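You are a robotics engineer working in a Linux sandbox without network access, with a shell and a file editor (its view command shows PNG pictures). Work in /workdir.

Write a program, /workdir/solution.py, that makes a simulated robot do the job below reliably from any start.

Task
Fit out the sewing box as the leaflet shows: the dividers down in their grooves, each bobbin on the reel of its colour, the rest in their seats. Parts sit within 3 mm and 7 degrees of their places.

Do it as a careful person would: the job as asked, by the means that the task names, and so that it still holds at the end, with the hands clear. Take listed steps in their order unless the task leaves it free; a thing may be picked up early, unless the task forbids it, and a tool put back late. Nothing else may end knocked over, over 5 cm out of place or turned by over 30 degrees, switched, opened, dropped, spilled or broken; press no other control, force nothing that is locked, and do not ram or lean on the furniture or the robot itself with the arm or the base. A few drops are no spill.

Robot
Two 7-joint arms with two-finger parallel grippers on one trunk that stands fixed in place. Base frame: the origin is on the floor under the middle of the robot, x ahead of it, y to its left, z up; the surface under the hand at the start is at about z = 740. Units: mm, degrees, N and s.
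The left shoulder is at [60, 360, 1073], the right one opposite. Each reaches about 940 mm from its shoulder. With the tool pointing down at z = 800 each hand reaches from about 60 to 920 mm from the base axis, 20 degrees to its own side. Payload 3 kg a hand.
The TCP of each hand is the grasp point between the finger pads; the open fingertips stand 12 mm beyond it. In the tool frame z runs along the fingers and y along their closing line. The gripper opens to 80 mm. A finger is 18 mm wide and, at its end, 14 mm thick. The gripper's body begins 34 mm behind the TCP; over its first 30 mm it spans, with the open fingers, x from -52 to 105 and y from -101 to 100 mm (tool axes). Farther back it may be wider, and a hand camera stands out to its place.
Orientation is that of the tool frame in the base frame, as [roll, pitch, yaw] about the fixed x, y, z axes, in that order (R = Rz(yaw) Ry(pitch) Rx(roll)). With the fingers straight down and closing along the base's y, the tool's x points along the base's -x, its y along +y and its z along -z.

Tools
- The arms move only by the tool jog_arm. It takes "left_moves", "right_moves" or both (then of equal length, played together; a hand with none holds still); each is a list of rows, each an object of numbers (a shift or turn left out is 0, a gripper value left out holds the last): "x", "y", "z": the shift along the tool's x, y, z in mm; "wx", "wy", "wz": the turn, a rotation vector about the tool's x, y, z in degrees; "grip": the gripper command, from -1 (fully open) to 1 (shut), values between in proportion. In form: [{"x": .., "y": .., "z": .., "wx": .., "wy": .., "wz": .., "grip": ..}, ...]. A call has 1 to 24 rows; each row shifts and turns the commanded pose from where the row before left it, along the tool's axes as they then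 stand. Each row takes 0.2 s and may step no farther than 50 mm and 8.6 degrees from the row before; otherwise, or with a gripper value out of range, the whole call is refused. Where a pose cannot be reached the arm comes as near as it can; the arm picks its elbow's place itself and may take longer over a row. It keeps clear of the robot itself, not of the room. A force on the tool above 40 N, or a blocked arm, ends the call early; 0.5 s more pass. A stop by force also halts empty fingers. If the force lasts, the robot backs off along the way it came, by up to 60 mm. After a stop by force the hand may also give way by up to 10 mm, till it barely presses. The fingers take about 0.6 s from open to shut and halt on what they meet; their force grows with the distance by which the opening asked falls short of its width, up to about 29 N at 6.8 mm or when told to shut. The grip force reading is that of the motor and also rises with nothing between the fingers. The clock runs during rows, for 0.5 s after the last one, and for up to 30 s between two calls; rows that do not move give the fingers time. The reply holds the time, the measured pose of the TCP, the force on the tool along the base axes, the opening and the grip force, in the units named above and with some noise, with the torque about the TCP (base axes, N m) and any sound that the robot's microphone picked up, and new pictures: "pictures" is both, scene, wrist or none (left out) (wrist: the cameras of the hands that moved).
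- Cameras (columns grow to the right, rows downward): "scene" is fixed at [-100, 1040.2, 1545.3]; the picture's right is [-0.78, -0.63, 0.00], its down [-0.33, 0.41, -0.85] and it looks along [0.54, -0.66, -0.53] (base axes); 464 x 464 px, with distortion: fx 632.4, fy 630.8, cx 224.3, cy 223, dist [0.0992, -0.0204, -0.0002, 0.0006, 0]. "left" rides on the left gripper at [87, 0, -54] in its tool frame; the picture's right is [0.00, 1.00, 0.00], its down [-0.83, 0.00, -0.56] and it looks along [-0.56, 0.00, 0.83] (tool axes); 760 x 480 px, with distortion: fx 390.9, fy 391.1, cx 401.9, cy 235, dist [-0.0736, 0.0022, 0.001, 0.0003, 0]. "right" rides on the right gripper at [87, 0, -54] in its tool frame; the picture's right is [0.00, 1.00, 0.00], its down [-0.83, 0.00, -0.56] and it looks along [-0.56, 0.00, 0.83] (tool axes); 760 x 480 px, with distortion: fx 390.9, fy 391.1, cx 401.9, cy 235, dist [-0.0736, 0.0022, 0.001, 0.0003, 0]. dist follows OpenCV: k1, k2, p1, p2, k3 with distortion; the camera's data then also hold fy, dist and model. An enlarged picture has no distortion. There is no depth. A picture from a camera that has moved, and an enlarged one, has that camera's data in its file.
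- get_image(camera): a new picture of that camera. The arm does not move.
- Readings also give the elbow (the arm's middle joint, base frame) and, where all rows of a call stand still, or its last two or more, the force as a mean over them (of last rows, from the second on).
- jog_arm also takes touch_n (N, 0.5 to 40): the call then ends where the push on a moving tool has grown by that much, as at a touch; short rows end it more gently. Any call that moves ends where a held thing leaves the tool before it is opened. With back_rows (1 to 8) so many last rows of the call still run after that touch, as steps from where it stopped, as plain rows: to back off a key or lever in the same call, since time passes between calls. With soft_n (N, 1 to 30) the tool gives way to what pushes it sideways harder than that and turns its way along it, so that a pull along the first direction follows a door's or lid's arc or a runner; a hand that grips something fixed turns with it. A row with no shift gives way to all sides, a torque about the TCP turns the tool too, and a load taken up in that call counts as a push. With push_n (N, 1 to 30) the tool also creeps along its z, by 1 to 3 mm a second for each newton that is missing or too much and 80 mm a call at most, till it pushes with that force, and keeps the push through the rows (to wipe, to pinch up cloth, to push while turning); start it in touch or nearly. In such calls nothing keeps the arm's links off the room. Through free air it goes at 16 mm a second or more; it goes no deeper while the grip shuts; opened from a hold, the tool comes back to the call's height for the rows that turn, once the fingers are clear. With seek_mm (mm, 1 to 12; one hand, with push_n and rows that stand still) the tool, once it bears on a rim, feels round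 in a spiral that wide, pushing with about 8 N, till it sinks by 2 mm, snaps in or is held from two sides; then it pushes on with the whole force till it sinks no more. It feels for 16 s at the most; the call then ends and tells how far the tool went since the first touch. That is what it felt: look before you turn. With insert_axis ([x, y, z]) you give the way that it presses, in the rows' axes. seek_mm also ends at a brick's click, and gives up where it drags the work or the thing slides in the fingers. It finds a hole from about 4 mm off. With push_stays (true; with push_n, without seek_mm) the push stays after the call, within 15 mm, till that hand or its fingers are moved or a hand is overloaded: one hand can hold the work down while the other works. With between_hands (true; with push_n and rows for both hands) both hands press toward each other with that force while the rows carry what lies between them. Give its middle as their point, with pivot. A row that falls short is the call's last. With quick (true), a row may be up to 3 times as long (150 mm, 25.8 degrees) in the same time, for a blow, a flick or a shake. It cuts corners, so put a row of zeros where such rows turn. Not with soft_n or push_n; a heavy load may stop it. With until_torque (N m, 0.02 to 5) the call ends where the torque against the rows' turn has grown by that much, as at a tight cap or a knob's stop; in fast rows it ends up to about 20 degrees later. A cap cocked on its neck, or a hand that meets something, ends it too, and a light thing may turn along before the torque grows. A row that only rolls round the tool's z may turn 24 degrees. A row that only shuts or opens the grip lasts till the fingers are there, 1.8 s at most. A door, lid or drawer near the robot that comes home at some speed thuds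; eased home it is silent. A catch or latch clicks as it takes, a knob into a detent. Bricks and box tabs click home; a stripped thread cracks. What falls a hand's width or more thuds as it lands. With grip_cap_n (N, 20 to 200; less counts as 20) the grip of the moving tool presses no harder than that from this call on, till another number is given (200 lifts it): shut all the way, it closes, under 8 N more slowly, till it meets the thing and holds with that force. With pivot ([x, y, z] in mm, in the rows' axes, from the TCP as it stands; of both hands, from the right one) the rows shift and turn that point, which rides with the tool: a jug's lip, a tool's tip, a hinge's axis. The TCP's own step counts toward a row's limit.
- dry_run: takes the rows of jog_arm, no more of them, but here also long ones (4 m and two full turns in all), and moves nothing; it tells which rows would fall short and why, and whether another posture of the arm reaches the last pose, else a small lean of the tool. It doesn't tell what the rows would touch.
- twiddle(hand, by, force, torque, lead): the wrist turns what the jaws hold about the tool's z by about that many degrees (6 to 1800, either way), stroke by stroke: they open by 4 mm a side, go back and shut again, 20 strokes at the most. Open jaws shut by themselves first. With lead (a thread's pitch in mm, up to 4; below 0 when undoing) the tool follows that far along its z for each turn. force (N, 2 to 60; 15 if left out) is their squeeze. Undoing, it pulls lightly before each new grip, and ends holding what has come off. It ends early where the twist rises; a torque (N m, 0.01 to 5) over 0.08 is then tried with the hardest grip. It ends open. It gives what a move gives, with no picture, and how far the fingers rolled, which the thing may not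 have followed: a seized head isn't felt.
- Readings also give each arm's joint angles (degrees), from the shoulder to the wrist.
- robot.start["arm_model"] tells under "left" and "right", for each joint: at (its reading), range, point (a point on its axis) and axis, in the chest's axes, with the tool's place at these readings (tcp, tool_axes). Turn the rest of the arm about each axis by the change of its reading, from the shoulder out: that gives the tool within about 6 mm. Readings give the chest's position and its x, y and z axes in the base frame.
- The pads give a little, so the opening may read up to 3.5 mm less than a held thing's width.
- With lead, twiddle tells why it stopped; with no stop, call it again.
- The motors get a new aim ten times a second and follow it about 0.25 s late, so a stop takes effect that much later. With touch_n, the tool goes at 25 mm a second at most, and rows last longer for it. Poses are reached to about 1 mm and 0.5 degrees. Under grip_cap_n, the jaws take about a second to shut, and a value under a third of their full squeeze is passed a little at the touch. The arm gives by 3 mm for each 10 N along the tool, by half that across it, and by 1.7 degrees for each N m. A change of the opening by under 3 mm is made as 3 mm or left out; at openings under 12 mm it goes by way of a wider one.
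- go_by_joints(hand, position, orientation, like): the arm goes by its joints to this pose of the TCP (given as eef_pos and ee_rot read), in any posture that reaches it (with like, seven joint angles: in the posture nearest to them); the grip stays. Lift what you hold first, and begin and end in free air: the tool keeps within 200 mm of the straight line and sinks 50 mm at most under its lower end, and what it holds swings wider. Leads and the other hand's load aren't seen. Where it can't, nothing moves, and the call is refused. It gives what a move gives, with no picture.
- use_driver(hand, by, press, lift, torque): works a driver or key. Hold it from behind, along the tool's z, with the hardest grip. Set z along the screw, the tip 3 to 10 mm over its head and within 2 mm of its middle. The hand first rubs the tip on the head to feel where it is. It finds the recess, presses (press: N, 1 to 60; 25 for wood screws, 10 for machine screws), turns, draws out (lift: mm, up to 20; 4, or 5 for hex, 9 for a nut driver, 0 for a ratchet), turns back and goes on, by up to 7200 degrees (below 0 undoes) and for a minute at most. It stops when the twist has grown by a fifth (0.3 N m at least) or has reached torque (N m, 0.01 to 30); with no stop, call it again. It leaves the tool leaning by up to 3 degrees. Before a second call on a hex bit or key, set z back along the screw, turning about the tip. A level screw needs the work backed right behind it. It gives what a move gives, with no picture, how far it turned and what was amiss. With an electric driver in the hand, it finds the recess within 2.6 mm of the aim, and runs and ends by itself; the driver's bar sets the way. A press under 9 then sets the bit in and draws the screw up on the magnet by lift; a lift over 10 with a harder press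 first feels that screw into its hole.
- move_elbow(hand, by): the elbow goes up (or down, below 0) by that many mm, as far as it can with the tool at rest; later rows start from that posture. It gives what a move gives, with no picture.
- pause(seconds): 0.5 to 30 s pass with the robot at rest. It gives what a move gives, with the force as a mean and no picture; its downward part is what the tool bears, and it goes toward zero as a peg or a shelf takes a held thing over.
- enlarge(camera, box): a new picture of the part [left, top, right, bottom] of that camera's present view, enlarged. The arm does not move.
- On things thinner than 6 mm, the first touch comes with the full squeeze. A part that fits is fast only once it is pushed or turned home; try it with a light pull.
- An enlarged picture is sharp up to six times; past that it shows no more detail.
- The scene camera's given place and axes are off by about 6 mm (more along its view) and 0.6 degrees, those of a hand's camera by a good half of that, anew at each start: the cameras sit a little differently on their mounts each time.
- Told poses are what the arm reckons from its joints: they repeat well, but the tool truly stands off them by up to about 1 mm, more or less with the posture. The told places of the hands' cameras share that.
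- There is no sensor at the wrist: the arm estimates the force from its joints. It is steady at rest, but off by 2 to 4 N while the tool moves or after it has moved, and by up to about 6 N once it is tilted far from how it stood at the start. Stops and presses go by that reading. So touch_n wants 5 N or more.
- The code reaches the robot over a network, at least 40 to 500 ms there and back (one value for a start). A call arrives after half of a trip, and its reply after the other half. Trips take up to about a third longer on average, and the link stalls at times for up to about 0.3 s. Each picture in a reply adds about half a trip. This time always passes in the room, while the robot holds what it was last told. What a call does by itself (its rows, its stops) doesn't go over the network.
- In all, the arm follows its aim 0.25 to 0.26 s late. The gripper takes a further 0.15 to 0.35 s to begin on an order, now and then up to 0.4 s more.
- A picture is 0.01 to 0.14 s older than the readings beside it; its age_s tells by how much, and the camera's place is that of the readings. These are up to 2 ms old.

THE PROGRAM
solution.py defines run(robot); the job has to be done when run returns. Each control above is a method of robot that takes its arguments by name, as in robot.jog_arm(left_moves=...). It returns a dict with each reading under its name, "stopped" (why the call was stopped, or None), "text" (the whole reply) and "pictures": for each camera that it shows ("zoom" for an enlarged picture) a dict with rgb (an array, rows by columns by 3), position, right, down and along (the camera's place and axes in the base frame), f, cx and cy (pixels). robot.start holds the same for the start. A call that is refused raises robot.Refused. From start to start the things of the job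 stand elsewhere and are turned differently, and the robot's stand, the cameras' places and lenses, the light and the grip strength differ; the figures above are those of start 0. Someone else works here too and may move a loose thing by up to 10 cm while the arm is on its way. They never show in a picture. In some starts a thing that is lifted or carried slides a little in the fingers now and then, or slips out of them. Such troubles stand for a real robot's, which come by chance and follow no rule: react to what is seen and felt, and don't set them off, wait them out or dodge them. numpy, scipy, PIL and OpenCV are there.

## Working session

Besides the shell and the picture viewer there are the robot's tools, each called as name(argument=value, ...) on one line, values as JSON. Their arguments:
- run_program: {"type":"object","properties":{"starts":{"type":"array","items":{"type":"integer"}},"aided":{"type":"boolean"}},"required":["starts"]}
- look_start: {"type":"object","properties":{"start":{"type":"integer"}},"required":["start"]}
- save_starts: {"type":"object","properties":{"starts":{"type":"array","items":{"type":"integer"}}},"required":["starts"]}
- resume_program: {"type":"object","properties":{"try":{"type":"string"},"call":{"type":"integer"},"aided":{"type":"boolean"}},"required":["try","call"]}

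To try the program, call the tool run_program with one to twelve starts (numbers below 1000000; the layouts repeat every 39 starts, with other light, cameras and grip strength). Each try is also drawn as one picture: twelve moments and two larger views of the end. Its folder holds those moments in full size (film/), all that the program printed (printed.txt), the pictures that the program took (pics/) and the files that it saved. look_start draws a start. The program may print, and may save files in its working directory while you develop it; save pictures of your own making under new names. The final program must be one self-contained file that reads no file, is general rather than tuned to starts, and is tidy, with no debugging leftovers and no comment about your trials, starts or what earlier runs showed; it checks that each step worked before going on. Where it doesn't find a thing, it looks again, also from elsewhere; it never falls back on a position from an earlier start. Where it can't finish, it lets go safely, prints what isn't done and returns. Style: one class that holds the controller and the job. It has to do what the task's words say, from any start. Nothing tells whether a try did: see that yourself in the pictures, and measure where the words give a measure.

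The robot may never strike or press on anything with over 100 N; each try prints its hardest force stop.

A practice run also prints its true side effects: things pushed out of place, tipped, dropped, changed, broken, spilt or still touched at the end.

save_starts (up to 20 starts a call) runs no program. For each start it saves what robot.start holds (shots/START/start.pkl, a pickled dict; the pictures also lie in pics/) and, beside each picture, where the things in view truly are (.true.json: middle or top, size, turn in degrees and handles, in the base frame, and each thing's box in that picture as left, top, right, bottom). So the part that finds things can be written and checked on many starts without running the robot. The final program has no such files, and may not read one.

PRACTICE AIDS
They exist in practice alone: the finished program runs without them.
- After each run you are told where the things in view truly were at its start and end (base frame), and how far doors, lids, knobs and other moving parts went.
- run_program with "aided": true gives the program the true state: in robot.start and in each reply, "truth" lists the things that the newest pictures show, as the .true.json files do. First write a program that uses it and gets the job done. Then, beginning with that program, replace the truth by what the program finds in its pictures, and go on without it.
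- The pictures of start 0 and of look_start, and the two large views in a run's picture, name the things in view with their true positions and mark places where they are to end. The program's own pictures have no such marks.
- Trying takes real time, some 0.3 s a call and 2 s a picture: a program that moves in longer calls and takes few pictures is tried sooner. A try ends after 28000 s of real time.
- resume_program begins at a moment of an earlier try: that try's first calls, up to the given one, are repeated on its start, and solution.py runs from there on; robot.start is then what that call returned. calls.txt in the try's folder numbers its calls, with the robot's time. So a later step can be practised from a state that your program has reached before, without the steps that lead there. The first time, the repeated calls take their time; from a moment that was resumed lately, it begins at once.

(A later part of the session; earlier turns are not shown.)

View /workdir/pics/a.png

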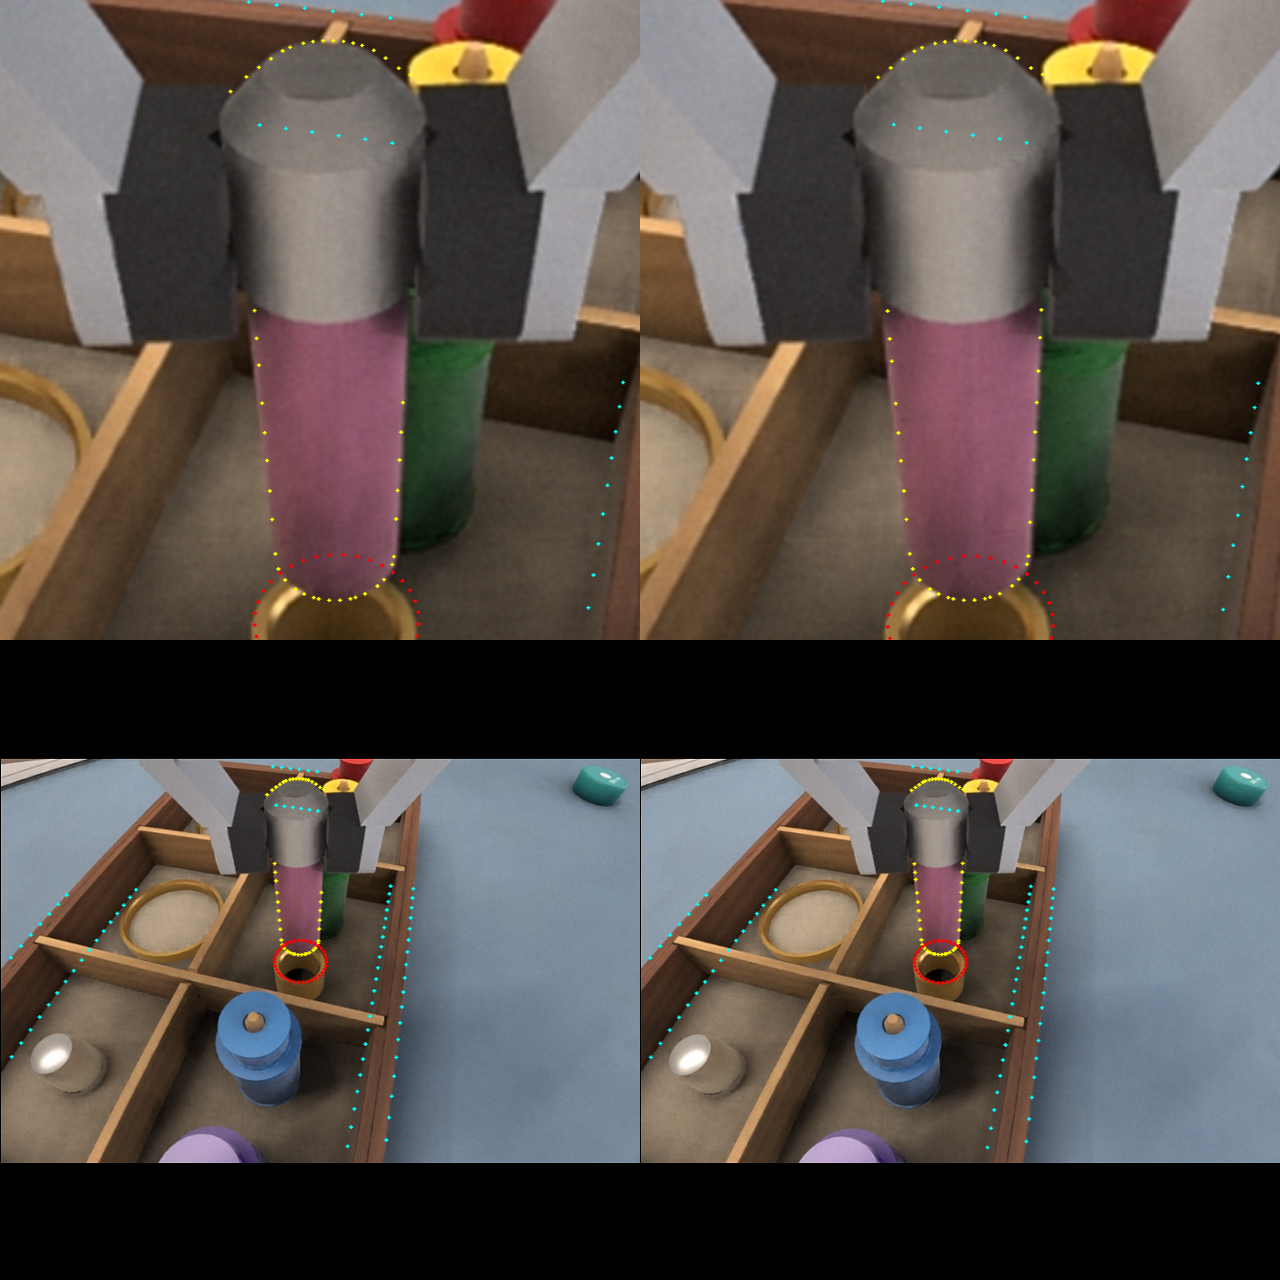

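```bash
cd /workdir && cat src/a_head.py src/b_see.py
```

```text
"""Fit out the sewing box in the leaflet's order: dividers, reels, bobbins, then the rest.

Units are mm and degrees. A hand's pose is [x, y, z, yaw, pitch, roll], with the fingers
straight down at zero angles. A thing's frame is a 4 x 4 matrix with its origin in the middle
of its foot and its z pointing up.
"""
from itertools import product
from types import SimpleNamespace

import cv2
import numpy as np
from scipy.spatial.transform import Rotation

TABLE = 740.0
UP = np.array([0.0, 0.0, 1.0])
DOWN = np.diag([-1.0, 1.0, -1.0])
MAP_LOW, MAP_HIGH, MAP_STEP = np.array([220.0, -520.0]), np.array([1080.0, 760.0]), 2.5

# The arms, and the hand as blocks (x from, x to, y from, y to, lowest z) in the tool frame.
SHOULDER = {"left": np.array([60.0, 360.0, 1073.0]), "right": np.array([60.0, -360.0, 1073.0])}
TWIST = {"left": (-195, 105), "right": (-105, 195)}
PARK = {"left": (400, 520, 1050, 0, 0, 0), "right": (400, -420, 1050, 0, 0, 0)}
LONGEST_STRETCH = 703.0
HAND_BLOCKS = ((-21, 21, 0, 102, -34), (-33, 33, 0, 102, -52), (-53, 0, 0, 18, -44),
               (0, 106, 0, 15, -34), (-55, 55, 0, 55, -95))
FINGER_BLOCKS = ((-9, 9, 0, 14, 12), (-10, 10, 0, 20, -4), (-11, 11, 0, 27, -11))
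PAD_EDGES = (((8.96, 1, 10.1), (8.96, 9.47, 10.1)), ((8.96, 9.47, 10.1), (9.29, 9.34, -5.5)),
             ((9.29, 8, -5.5), (-7.65, 8, -5.5)), ((-7.65, 8, -5.5), (-7.65, 1, -5.5)))

# Each colour is a stretch of (log R/G, log B/G), counted from the colour of the table.
COLOURS = {
    "table": ((-0.02, 0.03), (0.03, -0.03)), "pale": ((0.13, -0.13), (0.23, -0.26)),
    "wood": ((0.33, -0.40), (0.47, -0.65)), "walnut": ((0.42, -0.28), (0.57, -0.48)),
    "red": ((0.70, -0.10), (1.40, -0.17)), "pink": ((0.45, 0.07), (0.60, 0.07)),
    "purple": ((0.22, 0.25), (0.55, 0.75)), "blue": ((-0.13, 0.14), (-0.35, 0.20)),
    "teal": ((-0.30, -0.13), (-1.00, -0.14)), "green": ((-0.10, -0.38), (-0.50, -0.75)),
    "yellow": ((0.26, -0.65), (0.33, -1.45)),
}
LABEL = {name: index for index, name in enumerate(COLOURS)}

# The box, in its own frame.
BOX_OUTER, BOX_INNER, BOX_ROUNDING = (140, 85), (131, 76), 1.0
BOX_UNDERSIDE, BOX_FLOOR, BOX_TOP = 1.8, 12.0, 37.8
PIN_X = {"red": -109, "yellow": -68, "green": -20, "blue": 68, "purple": 109}
PIN_Y, PIN_RADIUS, PIN_TOP = 40, 2.5, 68
HOLDERS = {  # x, y, outer radius, top
    "needle tube": (20, 40, 11.7, 28), "thimble": (88, -39, 6.5, 28),
    "pincushion": (0, -39, 29, 18), "tape measure": (-88, -39, 26, 18),
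}
DIVIDER_THICKNESS, DIVIDER_HEIGHT, GROOVE_X, NOTCH_WIDTH = 4.0, 26.0, 45.0, 4.6

# Round parts: the visible profile as (radius, height, colour up to here), the width between
# the pads, and the height of the TCP over the foot.
REEL = ((13.4, 0), (13.4, 2), (12.5, 2), (12.5, 38), (13.4, 38), (13.4, 40)), 27, 37
BOBBIN = ((10.3, 0), (10.3, 1.2), (9.6, 1.2), (9.6, 10.8), (10.3, 10.8), (10.3, 12)), 21, 14.5
OTHERS = {
    "thimble": (((7.4, 21.6, "pale"), (5, 22.7, "pale"), (2, 23.2, "pale")), 19, 19),
    "needle tube": (((6.7, 0, "pink"), (7.7, 1, "pink"), (7.7, 44, "pink"), (8.7, 44, "pale"),
                     (8.7, 61, "pale"), (5, 64, "pale")), 18, 53),
    "pincushion": (((25, 0, "wood"), (25, 13, "wood"), (23, 15, "red"), (26.5, 22, "red"),
                    (27, 29, "red"), (24, 36, "red"), (17, 41, "red"), (8, 43.5, "red")), 54, 34),
    "tape measure": (((20, 0, "teal"), (22, 2, "teal"), (22, 18, "teal"), (20, 20, "teal")), 44, 20),
}


class SewingBoxJob:
    """The controller and the job."""

    def __init__(self, robot):
        self.robot = robot
        self.read = dict(robot.start)
        self.aim = {hand: np.zeros(6) for hand in SHOULDER}
        self.aim = {hand: self.measured(hand) for hand in SHOULDER}
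        self.told_mount, self.mount, self.table_colour = {}, {}, {}
        for hand in SHOULDER:
            camera = self.camera_frame(robot.start["pictures"][hand])
            self.told_mount[hand] = np.linalg.inv(self.tool(self.aim[hand])) @ camera
            self.mount[hand] = self.told_mount[hand]
        self.palette = self.make_palette()
        self.parts = self.make_parts()
        self.box = None
        self.table = self.room = None
        self.held = None
        self.clutter = np.zeros((0, 3))

    # ---------------------------------------------------------------- geometry

    @staticmethod
    def frame(origin, angles=(0, 0, 0)):
        out = np.eye(4)
        out[:3, :3] = Rotation.from_euler("ZYX", angles, degrees=True).as_matrix()
        out[:3, 3] = origin
        return out

    def tool(self, pose):
        out = self.frame(pose[:3], pose[3:])
        out[:3, :3] = out[:3, :3] @ DOWN
        return out

    @staticmethod
    def carry(frame, points):
        return np.asarray(points, float) @ frame[:3, :3].T + frame[:3, 3]

    @staticmethod
    def nudged(frame, step, axes=np.eye(3)):
        """The frame shifted along the axes by step[:3] and turned about them by step[3:]."""
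        out = frame.copy()
        out[:3, 3] += axes @ step[:3]
        out[:3, :3] = cv2.Rodrigues(np.radians(axes @ step[3:]))[0] @ frame[:3, :3]
        return out

    @staticmethod
    def heading(vector):
        return np.degrees(np.arctan2(vector[1], vector[0]))

    @staticmethod
    def ring(x, y, radius, z, count=36):
        angle = np.linspace(0, 2 * np.pi, count, endpoint=False)
        return np.c_[x + radius * np.cos(angle), y + radius * np.sin(angle), np.full(count, z)]

    # ---------------------------------------------------------------- the parts

    def make_parts(self):
        """All parts in the leaflet's order, each with its seat in the box's frame."""
        parts = [self.make_divider("long divider", 268.6, 0, 0),
                 self.make_divider("first short divider", 158.6, -GROOVE_X, 90),
                 self.make_divider("second short divider", 158.6, GROOVE_X, 90)]
        for kind, (profile, width, hold), level in (("reel", REEL, 0), ("bobbin", BOBBIN, 40)):
            for colour, x in PIN_X.items():
                painted = [(*corner, colour) for corner in profile]
                parts.append(self.make_round(f"{colour} {kind}", painted, width, hold,
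                                             (x, PIN_Y, BOX_FLOOR + level), PIN_TOP))
        for name, (profile, width, hold) in OTHERS.items():
            x, y, _, top = HOLDERS[name]
            parts.append(self.make_round(name, profile, width, hold, (x, y, BOX_FLOOR), top))
        return parts

    def make_divider(self, name, length, x, yaw):
        along = np.linspace(-length / 2, length / 2, int(length / 4))
        points = np.array(list(product(along, (-DIVIDER_THICKNESS / 2, DIVIDER_THICKNESS / 2),
                                       np.linspace(0, DIVIDER_HEIGHT, 5))))
        return SimpleNamespace(name=name, round=False, length=length, points=points, hull=points,
                               notches=(GROOVE_X, -GROOVE_X) if x == 0 else (),
                               width=DIVIDER_THICKNESS, hold=DIVIDER_HEIGHT, entry=BOX_TOP,
                               seat=self.frame((x, 0, BOX_FLOOR), (yaw, 0, 0)), frame=None, done=False)

    def make_round(self, name, profile, width, hold, seat, entry):
        corners = [(0, *profile[0][1:]), *profile, (0, *profile[-1][1:])]
        points, normals, labels = [], [], []
        for low, high in zip(corners, corners[1:]):
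            rise = np.subtract(high[:2], low[:2])
            count = int(np.linalg.norm(rise) / 1.5) + 2
            for radius, z in np.linspace(low[:2], high[:2], count):
                points.append(self.ring(0, 0, radius, z, 72))
                normals.append(self.ring(0, 0, rise[1], -rise[0], 72) * radius / count)
                labels += [LABEL[high[2]]] * 72
        points = np.vstack(points)
        return SimpleNamespace(name=name, round=True, points=points, normals=np.vstack(normals),
                               labels=np.array(labels), hull=points[::7], width=width, hold=hold,
                               colour=LABEL[profile[len(profile) // 2 - 1][2]], entry=entry,
                               seat=self.frame(seat), frame=None, done=False)

    # ---------------------------------------------------------------- pictures

    @staticmethod
    def make_palette():
        """The nearest colour's label for each point of a grid over the log colour ratios."""
        grid = np.moveaxis(np.mgrid[-128:128, -128:128], 0, -1) / 64
        gaps = []
        for start, end in np.array(list(COLOURS.values())):
            share = np.clip((grid - start) @ (end - start) / np.sum((end - start) ** 2), 0, 1)
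            gaps.append(np.linalg.norm(grid - start - share[..., None] * (end - start), axis=-1))
        return np.argmin(gaps, axis=0).astype(np.uint8)

    @staticmethod
    def camera_frame(picture):
        left, _, right = np.linalg.svd(np.array([picture[k] for k in ("right", "down", "along")]).T)
        out = np.eye(4)
        out[:3, :3], out[:3, 3] = left @ right, picture["position"]
        return out

    def make_view(self, hand, picture):
        """A hand camera's picture with the tool's frame and a colour label for each pixel."""
        tool = self.camera_frame(picture) @ np.linalg.inv(self.told_mount[hand])
        tool[:3, 3] = self.read[hand + "_eef_pos"]
        rgb = picture["rgb"].astype(np.float32)
        view = SimpleNamespace(hand=hand, tool=tool, opening=self.read[hand + "_width"],
                               image=cv2.GaussianBlur(rgb, (0, 0), 0.6),
                               focal=np.array([picture["f"], picture.get("fy", picture["f"])]),
                               centre=np.array([picture["cx"], picture["cy"]]),
                               dist=np.array(picture.get("dist", np.zeros(5)), float))
        logs = np.log(cv2.GaussianBlur(rgb, (0, 0), 1.0) + 4)
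        ratios = logs[..., ::2] - logs[..., 1:2]
        spots = np.array(list(product(range(300, 850, 10), range(-380, 550, 10), [TABLE])))
        seen = self.sample(ratios, self.project(view, spots[self.visible(view, spots)]))
        known = self.table_colour.get(hand)
        if known is None:
            known = np.median(seen, axis=0)
        seen = seen[np.linalg.norm(seen - known, axis=1) < 0.09]
        self.table_colour[hand] = np.median(seen, axis=0) if len(seen) > 300 else known
        cell = np.clip(np.rint((ratios - self.table_colour[hand]) * 64) + 128, 0, 255).astype(int)
        view.labels = self.palette[cell[..., 0], cell[..., 1]]
        return view

    def camera(self, view):
        return view.tool @ self.mount[view.hand]

    def project(self, view, points):
        camera = self.camera(view)
        local = (points - camera[:3, 3]) @ camera[:3, :3]
        x, y = np.moveaxis(local[..., :2] / np.maximum(local[..., 2:], 1), -1, 0)
        k1, k2, p1, p2, k3 = view.dist
        r2 = np.minimum(x * x + y * y, 3)
        gain = 1 + r2 * (k1 + r2 * (k2 + r2 * k3))
        bent = (x * gain + 2 * p1 * x * y + p2 * (r2 + 2 * x * x),
                y * gain + 2 * p2 * x * y + p1 * (r2 + 2 * y * y))
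        return np.stack(bent, -1) * view.focal + view.centre

    def on_level(self, view, pixel, z):
        """Where the pixel's ray meets the height z."""
        flat = cv2.undistortPoints(((pixel - view.centre) / view.focal).reshape(1, 1, 2), np.eye(3), view.dist)
        camera = self.camera(view)
        ray = camera[:3, :3] @ np.r_[flat.ravel(), 1]
        return camera[:3, 3] + ray * (z - camera[2, 3]) / min(ray[2], -1e-3)

    def visible(self, view, points):
        """Which points lie in the picture and not behind a finger."""
        pixels = self.project(view, points)
        inside = np.all((pixels > 4) & (pixels < np.array(view.image.shape[1::-1]) - 5), axis=-1)
        eye = self.mount[view.hand][:3, 3]
        ray = (points - view.tool[:3, 3]) @ view.tool[:3, :3] - eye
        ahead = np.maximum(-ray[..., 0], 1e-6)
        low = eye[2] + ray[..., 2] * (eye[0] - 9) / ahead < 15
        aside = np.abs(eye[1] + ray[..., 1] * np.minimum(1, (eye[0] + 9) / ahead)) > view.opening / 2 - 0.5
        return inside & ~(low & aside)

    @staticmethod
    def sample(image, pixels):
        index = np.clip(np.rint(pixels).astype(int), 0, np.array(image.shape[1::-1]) - 1)
< truncated lines 261-305 >
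...he edge."""
        start, end = np.array(start, float), np.array(end, float)
        length = np.linalg.norm(end - start)
        share = np.linspace(0, 1, max(int(length / spacing), 5) + 2)[1:-1, None]
        rest = np.tile(np.r_[(end - start) / length, contrast], (len(share), 1))
        return np.c_[start + share * (end - start), rest]

    def edge_normals(self, view, points, directions):
        pixels = self.project(view, points)
        along = self.project(view, points + 0.05 * directions) - pixels
        along /= np.linalg.norm(along, axis=1, keepdims=True) + 1e-12
        return pixels, along, np.c_[-along[:, 1], along[:, 0]]

    def match_edges(self, view, frame, edges, reach):
        """Look for each edge within so many pixels; an edge without a given change of colour
        takes the one between both ends of its search. Returns points, pixels, normals, hits."""
        edges = edges[self.visible(view, self.carry(frame, edges[:, :3]))]
        if not len(edges):
            return edges[:, :3], edges[:, :2], edges[:, :2], np.zeros(0, bool)
        pixels, along, normals = self.edge_normals(view, self.carry(frame, edges[:, :3]),
                                                   edges[:, 3:6] @ frame[:3, :3].T)
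        offsets = np.arange(-reach - 1, reach + 1.1, 0.5)
        colours = 0
        for aside in (-1.5, 0, 1.5):
            spots = (pixels + aside * along)[:, None] + normals[:, None] * offsets[:, None]
            colours += cv2.remap(view.image, spots.astype(np.float32), None, cv2.INTER_LINEAR,
                                 borderMode=cv2.BORDER_REPLICATE) / 3
        change = colours[:, -1] - colours[:, 0]
        change -= 0.6 * change.mean(axis=1, keepdims=True)
        change /= np.linalg.norm(change, axis=1, keepdims=True) + 1e-6
        contrast = np.where(edges[:, 6:].any(axis=1, keepdims=True), edges[:, 6:], change)
        slope = np.einsum("ijk,ik->ij", colours[:, 2:] - colours[:, :-2], contrast)
        peak = np.argmax(slope[:, 1:-1], axis=1) + 1
        before, top, after = (slope[np.arange(len(peak)), peak + k] for k in (-1, 0, 1))
        shift = offsets[peak + 1] + 0.25 * (before - after) / np.minimum(before - 2 * top + after, -1e-6)
        hits = (top >= np.maximum(before, after)) & (top > 2)
        return edges[:, :3], pixels + normals * np.where(hits, shift, 0)[:, None], normals, hits

    def align(self, views, edges_of, frame, spread, reaches, axes=np.eye(3), calibrate=False):
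        """Move the frame, by about the spread along and about the axes, until its edges lie on
        those in the views. With calibrate, the camera's mount moves too and the finger pads
        count as edges. Returns the frame and the share of its edges that were met."""
        hand = views[0].hand
        mount = self.mount[hand]
        spread = np.r_[spread, calibrate * np.array([6, 6, 6, 1, 1, 1])].astype(float)
        free = np.flatnonzero(spread)
        step = np.zeros(12)

        def apply(step):
            self.mount[hand] = self.nudged(mount, step[6:])
            return self.nudged(frame, step[:6], axes)

        def misses(step):
            moved = apply(step)
            return np.concatenate([
                np.sum((self.project(view, self.carry(view.tool if pads else moved, points)) - pixels) * normals, 1)
                for view, pads, points, pixels, normals, _ in matches])

        for reach in reaches:
            moved = apply(step)
            matches = []
            for view in views:
                eye = self.carry(np.linalg.inv(moved), self.camera(view)[:3, 3])
                matches.append((view, False, *self.match_edges(view, moved, edges_of(view, moved, eye), reach)))
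                if calibrate:
                    wide = SimpleNamespace(**{**vars(view), "opening": np.inf})
                    matches.append((view, True, *self.match_edges(wide, view.tool, self.pad_edges(view), reach)))
            hits = np.concatenate([match[-1] for match in matches])
            for _ in range(3):
                miss = misses(step)
                slopes = np.stack([misses(step + 1e-3 * np.eye(12)[k]) - miss for k in free], 1) * 1e3
                weighted = slopes.T * hits / (1 + (4 * miss / reach) ** 2) / max(1, reach / 3)
                step[free] -= np.linalg.solve(weighted @ slopes + np.diag(spread[free] ** -2),
                                              weighted @ miss + step[free] / spread[free] ** 2)
        met = hits & (np.abs(misses(step)) < 1)
        return apply(step), met.sum() / max(len(met), 20)

    def pad_edges(self, view):
        lines = []
        for side, ends in product((1, -1), PAD_EDGES):
            ends = (np.array(ends) + [0, view.opening / 2, 0]) * [1, side, 1]
            lines.append(self.line(*ends[::-side], (0.33, 0.33, 0.33)))
        return np.vstack(lines)

    def box_edges(self, view, frame, eye):
        """The box's outline, the edge of its floor and its bare pins, as seen from the eye."""
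        lines = []
        for axis, sign in product((0, 1), (1, -1)):
            out = sign * np.eye(3)[axis]
            along = np.cross(UP, out) * BOX_OUTER[1 - axis]
            outer, inner, eye_out = BOX_OUTER[axis], BOX_INNER[axis], eye @ out

            def rounded(centre, z, side):
                ray = np.array([centre - eye_out, z - eye[2]])
                ray *= side * BOX_ROUNDING / np.linalg.norm(ray)
                return out * (centre - ray[1]) + UP * (z + ray[0])

            rim = BOX_TOP - BOX_ROUNDING
            middle = rounded(outer - BOX_ROUNDING, BOX_UNDERSIDE + BOX_ROUNDING if eye_out > outer else rim, 1)
            lines.append(self.line(middle - along, middle + along, (-1, 0, 0.7)))
            middle = out * inner + UP * BOX_FLOOR if eye_out < inner else rounded(inner + BOX_ROUNDING, rim, -1)
            lines.append(self.line(middle - 0.87 * along, middle + 0.87 * along, (0.4, -1, 0)))
        taken = [part.seat[0, 3] for part in self.parts if part.done and part.entry == PIN_TOP]
        for x in set(PIN_X.values()) - set(taken):
            side = np.cross(UP, eye - (x, PIN_Y, 0))
            if np.linalg.norm(side) > 40:
                side *= PIN_RADIUS / np.linalg.norm(side)
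                low, high = np.array([(x, PIN_Y, 16), (x, PIN_Y, 60)])
                lines += [self.line(low + side, high + side, (-0.8, 0, 1)),
                          self.line(high - side, low - side, (-0.8, 0, 1))]
        return np.vstack(lines)

    def divider_edges(self, part, eye):
        """Those edges of the board that lie between a face in view and a hidden one."""
        half = np.array([part.length, DIVIDER_THICKNESS, DIVIDER_HEIGHT]) / 2
        middle = UP * half[2]
        lines = []
        for (a, b), (sign_a, sign_b) in product(((0, 1), (1, 2), (2, 0)), product((1, -1), repeat=2)):
            out_a, out_b = sign_a * np.eye(3)[a], sign_b * np.eye(3)[b]
            shows_a, shows_b = (eye - middle) @ out_a > half[a], (eye - middle) @ out_b > half[b]
            if shows_a != shows_b:
                along = np.cross(out_a, out_b) * half * (1 if shows_a else -1)
                centre = middle + (out_a + out_b) * half
                lines.append(self.line(centre - along, centre + along, (0, 0, 0), 4))
        for x, side in product(part.notches, (1, -1)):
            if abs(eye[0] - x) > 0.3 * eye[2] > 2 * abs(eye[1]):
                lip = np.array([x + side * NOTCH_WIDTH / 2, 0, DIVIDER_HEIGHT - 1.2])
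                lines.append(self.line(lip - (0, 1.5 * side, 0), lip + (0, 1.5 * side, 0), (0.6, 0.6, 0.5)))
        return np.vstack(lines)

    def outline(self, part, view, frame):
        """Indices of the part's points on its outline in the view, in order round it."""
        pixels = self.project(view, self.carry(frame, part.points))
        pixels -= pixels.mean(axis=0)
        pixels = pixels @ np.linalg.cholesky(np.linalg.inv(pixels.T @ pixels + np.eye(2)))
        sector = np.floor(np.arctan2(-pixels[:, 1], pixels[:, 0]) * 30 / np.pi)
        order = np.lexsort((np.sum(pixels ** 2, axis=1), sector))
        return order[np.r_[np.diff(sector[order]) > 0, True]]

    def part_edges(self, part):
        def edges_of(view, frame, eye):
            if not part.round:
                return self.divider_edges(part, eye)
            points = part.points[self.outline(part, view, frame)]
            return np.c_[points, np.roll(points, -1, 0) - np.roll(points, 1, 0), np.zeros_like(points)]
        return edges_of

    # ---------------------------------------------------------------- finding things

    def facing(self, part, view, frame):
        """How much of the view each of the part's points takes up."""
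        eye = self.carry(np.linalg.inv(frame), self.camera(view)[:3, 3])
        return np.maximum(np.sum(part.normals * (eye - part.points), axis=1), 0)

    def likeness(self, part, frame, views):
        """Near 1 where the views show the part's colours within its outline and not around it."""
        total = weight = 0
        points = self.carry(frame, part.points)
        for view in views:
            area = self.facing(part, view, frame)[::5]
            seen = area * self.visible(view, points[::5]) / area.sum()
            if seen.sum() < 0.3:
                continue
            right = self.sample(view.labels, self.project(view, points[::5])) == part.labels[::5]
            rim = self.outline(part, view, frame)
            pixels, _, normals = self.edge_normals(view, points[rim], points[np.roll(rim, -1)] - points[np.roll(rim, 1)])
            band = pixels + normals * np.array([2.5, 5])[:, None, None]
            spilt = (self.sample(view.labels, band) == part.labels[rim]) & self.visible(view, points[rim])
            total += seen @ right - seen.sum() * spilt.mean()
            weight += seen.sum()
        return total / max(weight, 0.8)

    def climb(self, part, frame, views, steps, axes=np.eye(3)):
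        """Shift and turn the frame by ever smaller steps as long as the likeness grows."""
        best = self.likeness(part, frame, views)
        moves = [sign * row for row in np.diag(steps) if row.any() for sign in (1, -1)]
        for size in (1, 0.5, 0.25):
            for _ in range(8):
                trials = [self.nudged(frame, size * move, axes) for move in moves]
                scores = [self.likeness(part, trial, views) for trial in trials]
                if max(scores) <= best:
                    break
                best, frame = max(scores), trials[np.argmax(scores)]
        return best, frame

    def guesses(self, part, view, stance):
        """Frames in the given stance that would put the part on a blob of its colour."""
        mask = cv2.morphologyEx((view.labels == part.colour).astype(np.uint8), cv2.MORPH_OPEN, np.ones((3, 3)))
        _, _, stats, centres = cv2.connectedComponentsWithStats(mask)
        own = part.labels == part.colour
        for centre in centres[1:][stats[1:, cv2.CC_STAT_AREA] > 25]:
            frame = stance.copy()
            middle = self.carry(frame, part.points[own].mean(axis=0))
            for _ in range(2):
                frame[:2, 3] += (self.on_level(view, centre, middle[2]) - middle)[:2]
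                area = self.facing(part, view, frame) * own + 1e-9
                middle = self.carry(frame, area @ part.points / area.sum())
            if self.on_table(frame[:3, 3]):
                yield frame

    def on_table(self, point):
        return self.sample(self.table.T, (point[:2] - MAP_LOW) / MAP_STEP)

    def find_round(self, part, views):
        """The best place for a round part that stands on the table, and its likeness."""
        stance = self.frame((0, 0, TABLE))
        scored = [(self.likeness(part, frame, [view]), frame) for view in views for frame in self.guesses(part, view, stance)]
        chosen = []
        for score, frame in sorted(scored, key=lambda item: -item[0]):
            if score > 0.2 and len(chosen) < 6 and all(np.linalg.norm(frame - other) > 10 for other in chosen):
                chosen.append(frame)
        return max((self.climb(part, frame, views, (4, 4, 0, 0, 0, 0)) for frame in chosen),
                   key=lambda item: item[0], default=(0, None))

    def find_dividers(self, parts, views):
        """Find dividers that stand on edge by the streaks of their top edges."""
        top = TABLE + 6 + DIVIDER_HEIGHT
        streaks = self.top_view(views, top - 3, ["wood"]) ** 2 * (self.table & ~self.footprint(self.box, BOX_OUTER))
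        for part in parts:
            half = part.length / 2
            patches = ((1, (half, 2), (0, 0)), (-0.6, (half, 16), (999, 7)), (-0.4, (half + 25, 2), (half + 5, 999)))
            score, frame = self.best_match([(streaks, patches)], top - DIVIDER_HEIGHT)
            part.frame = frame if score > 0.3 else None
            streaks[self.footprint(frame, (half + 10, 10))] = 0

    def find_box(self, views):
        """Find the box by its dark rim round a pale floor; its rings tell which way it faces."""
        rim = self.top_view(views, TABLE + BOX_TOP - 5, ["walnut"])
        floor = self.top_view(views, TABLE + BOX_FLOOR, ["pale"])
        score, frame = self.best_match([(rim, [(1, (142, 87), (129, 74))]), (floor, [(1, (120, 65), (0, 0))])], TABLE)
        if score < 0.7:
            return None
        frame, _ = self.align(views, self.box_edges, frame, (20, 20, 0, 0, 0, 5), (10, 6, 4))
        rings = np.vstack([self.ring(x, y, radius - 1.5 + more, top - 1) for x, y, radius, top in HOLDERS.values()
                           if radius > 20 for more in (-3, 0, 3)])

        def brass(frame):
            points = self.carry(frame, rings)
            return sum(np.sum(np.isin(self.sample(view.labels, self.project(view, points)),
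                                      (LABEL["wood"], LABEL["yellow"])) & self.visible(view, points)) for view in views)

        return max((frame, frame @ self.frame(0, (180, 0, 0))), key=brass)

    def map_table(self, views):
        """Note where the table is bare. Any large unknown thing, such as the leaflet, is taken
        to rise from its edge as a steep slope."""
        bare = (self.top_view(views, TABLE, ["table"]) > 0.3) | self.footprint(self.box, np.add(BOX_OUTER, 15))
        bare = cv2.morphologyEx(bare.astype(np.uint8), cv2.MORPH_OPEN, np.ones((5, 5)))
        _, pieces, stats, _ = cv2.connectedComponentsWithStats(bare)
        bare = (pieces == 1 + np.argmax(stats[1:, cv2.CC_STAT_AREA])).astype(np.uint8)
        self.table = cv2.morphologyEx(np.pad(bare, 61), cv2.MORPH_CLOSE, np.ones((61, 61)))[61:-61, 61:-61] > 0
        self.room = MAP_STEP * cv2.distanceTransform(np.pad(bare, 1), cv2.DIST_L2, 5)[1:-1, 1:-1]
        cells = self.map_cells(TABLE)
        depth = MAP_STEP * cv2.distanceTransform((~self.table).astype(np.uint8), cv2.DIST_L2, 5)
        cells[..., 2] += np.minimum(1.6 * depth, 300)
        self.clutter = cells[::4, ::4][~self.table[::4, ::4]]
```

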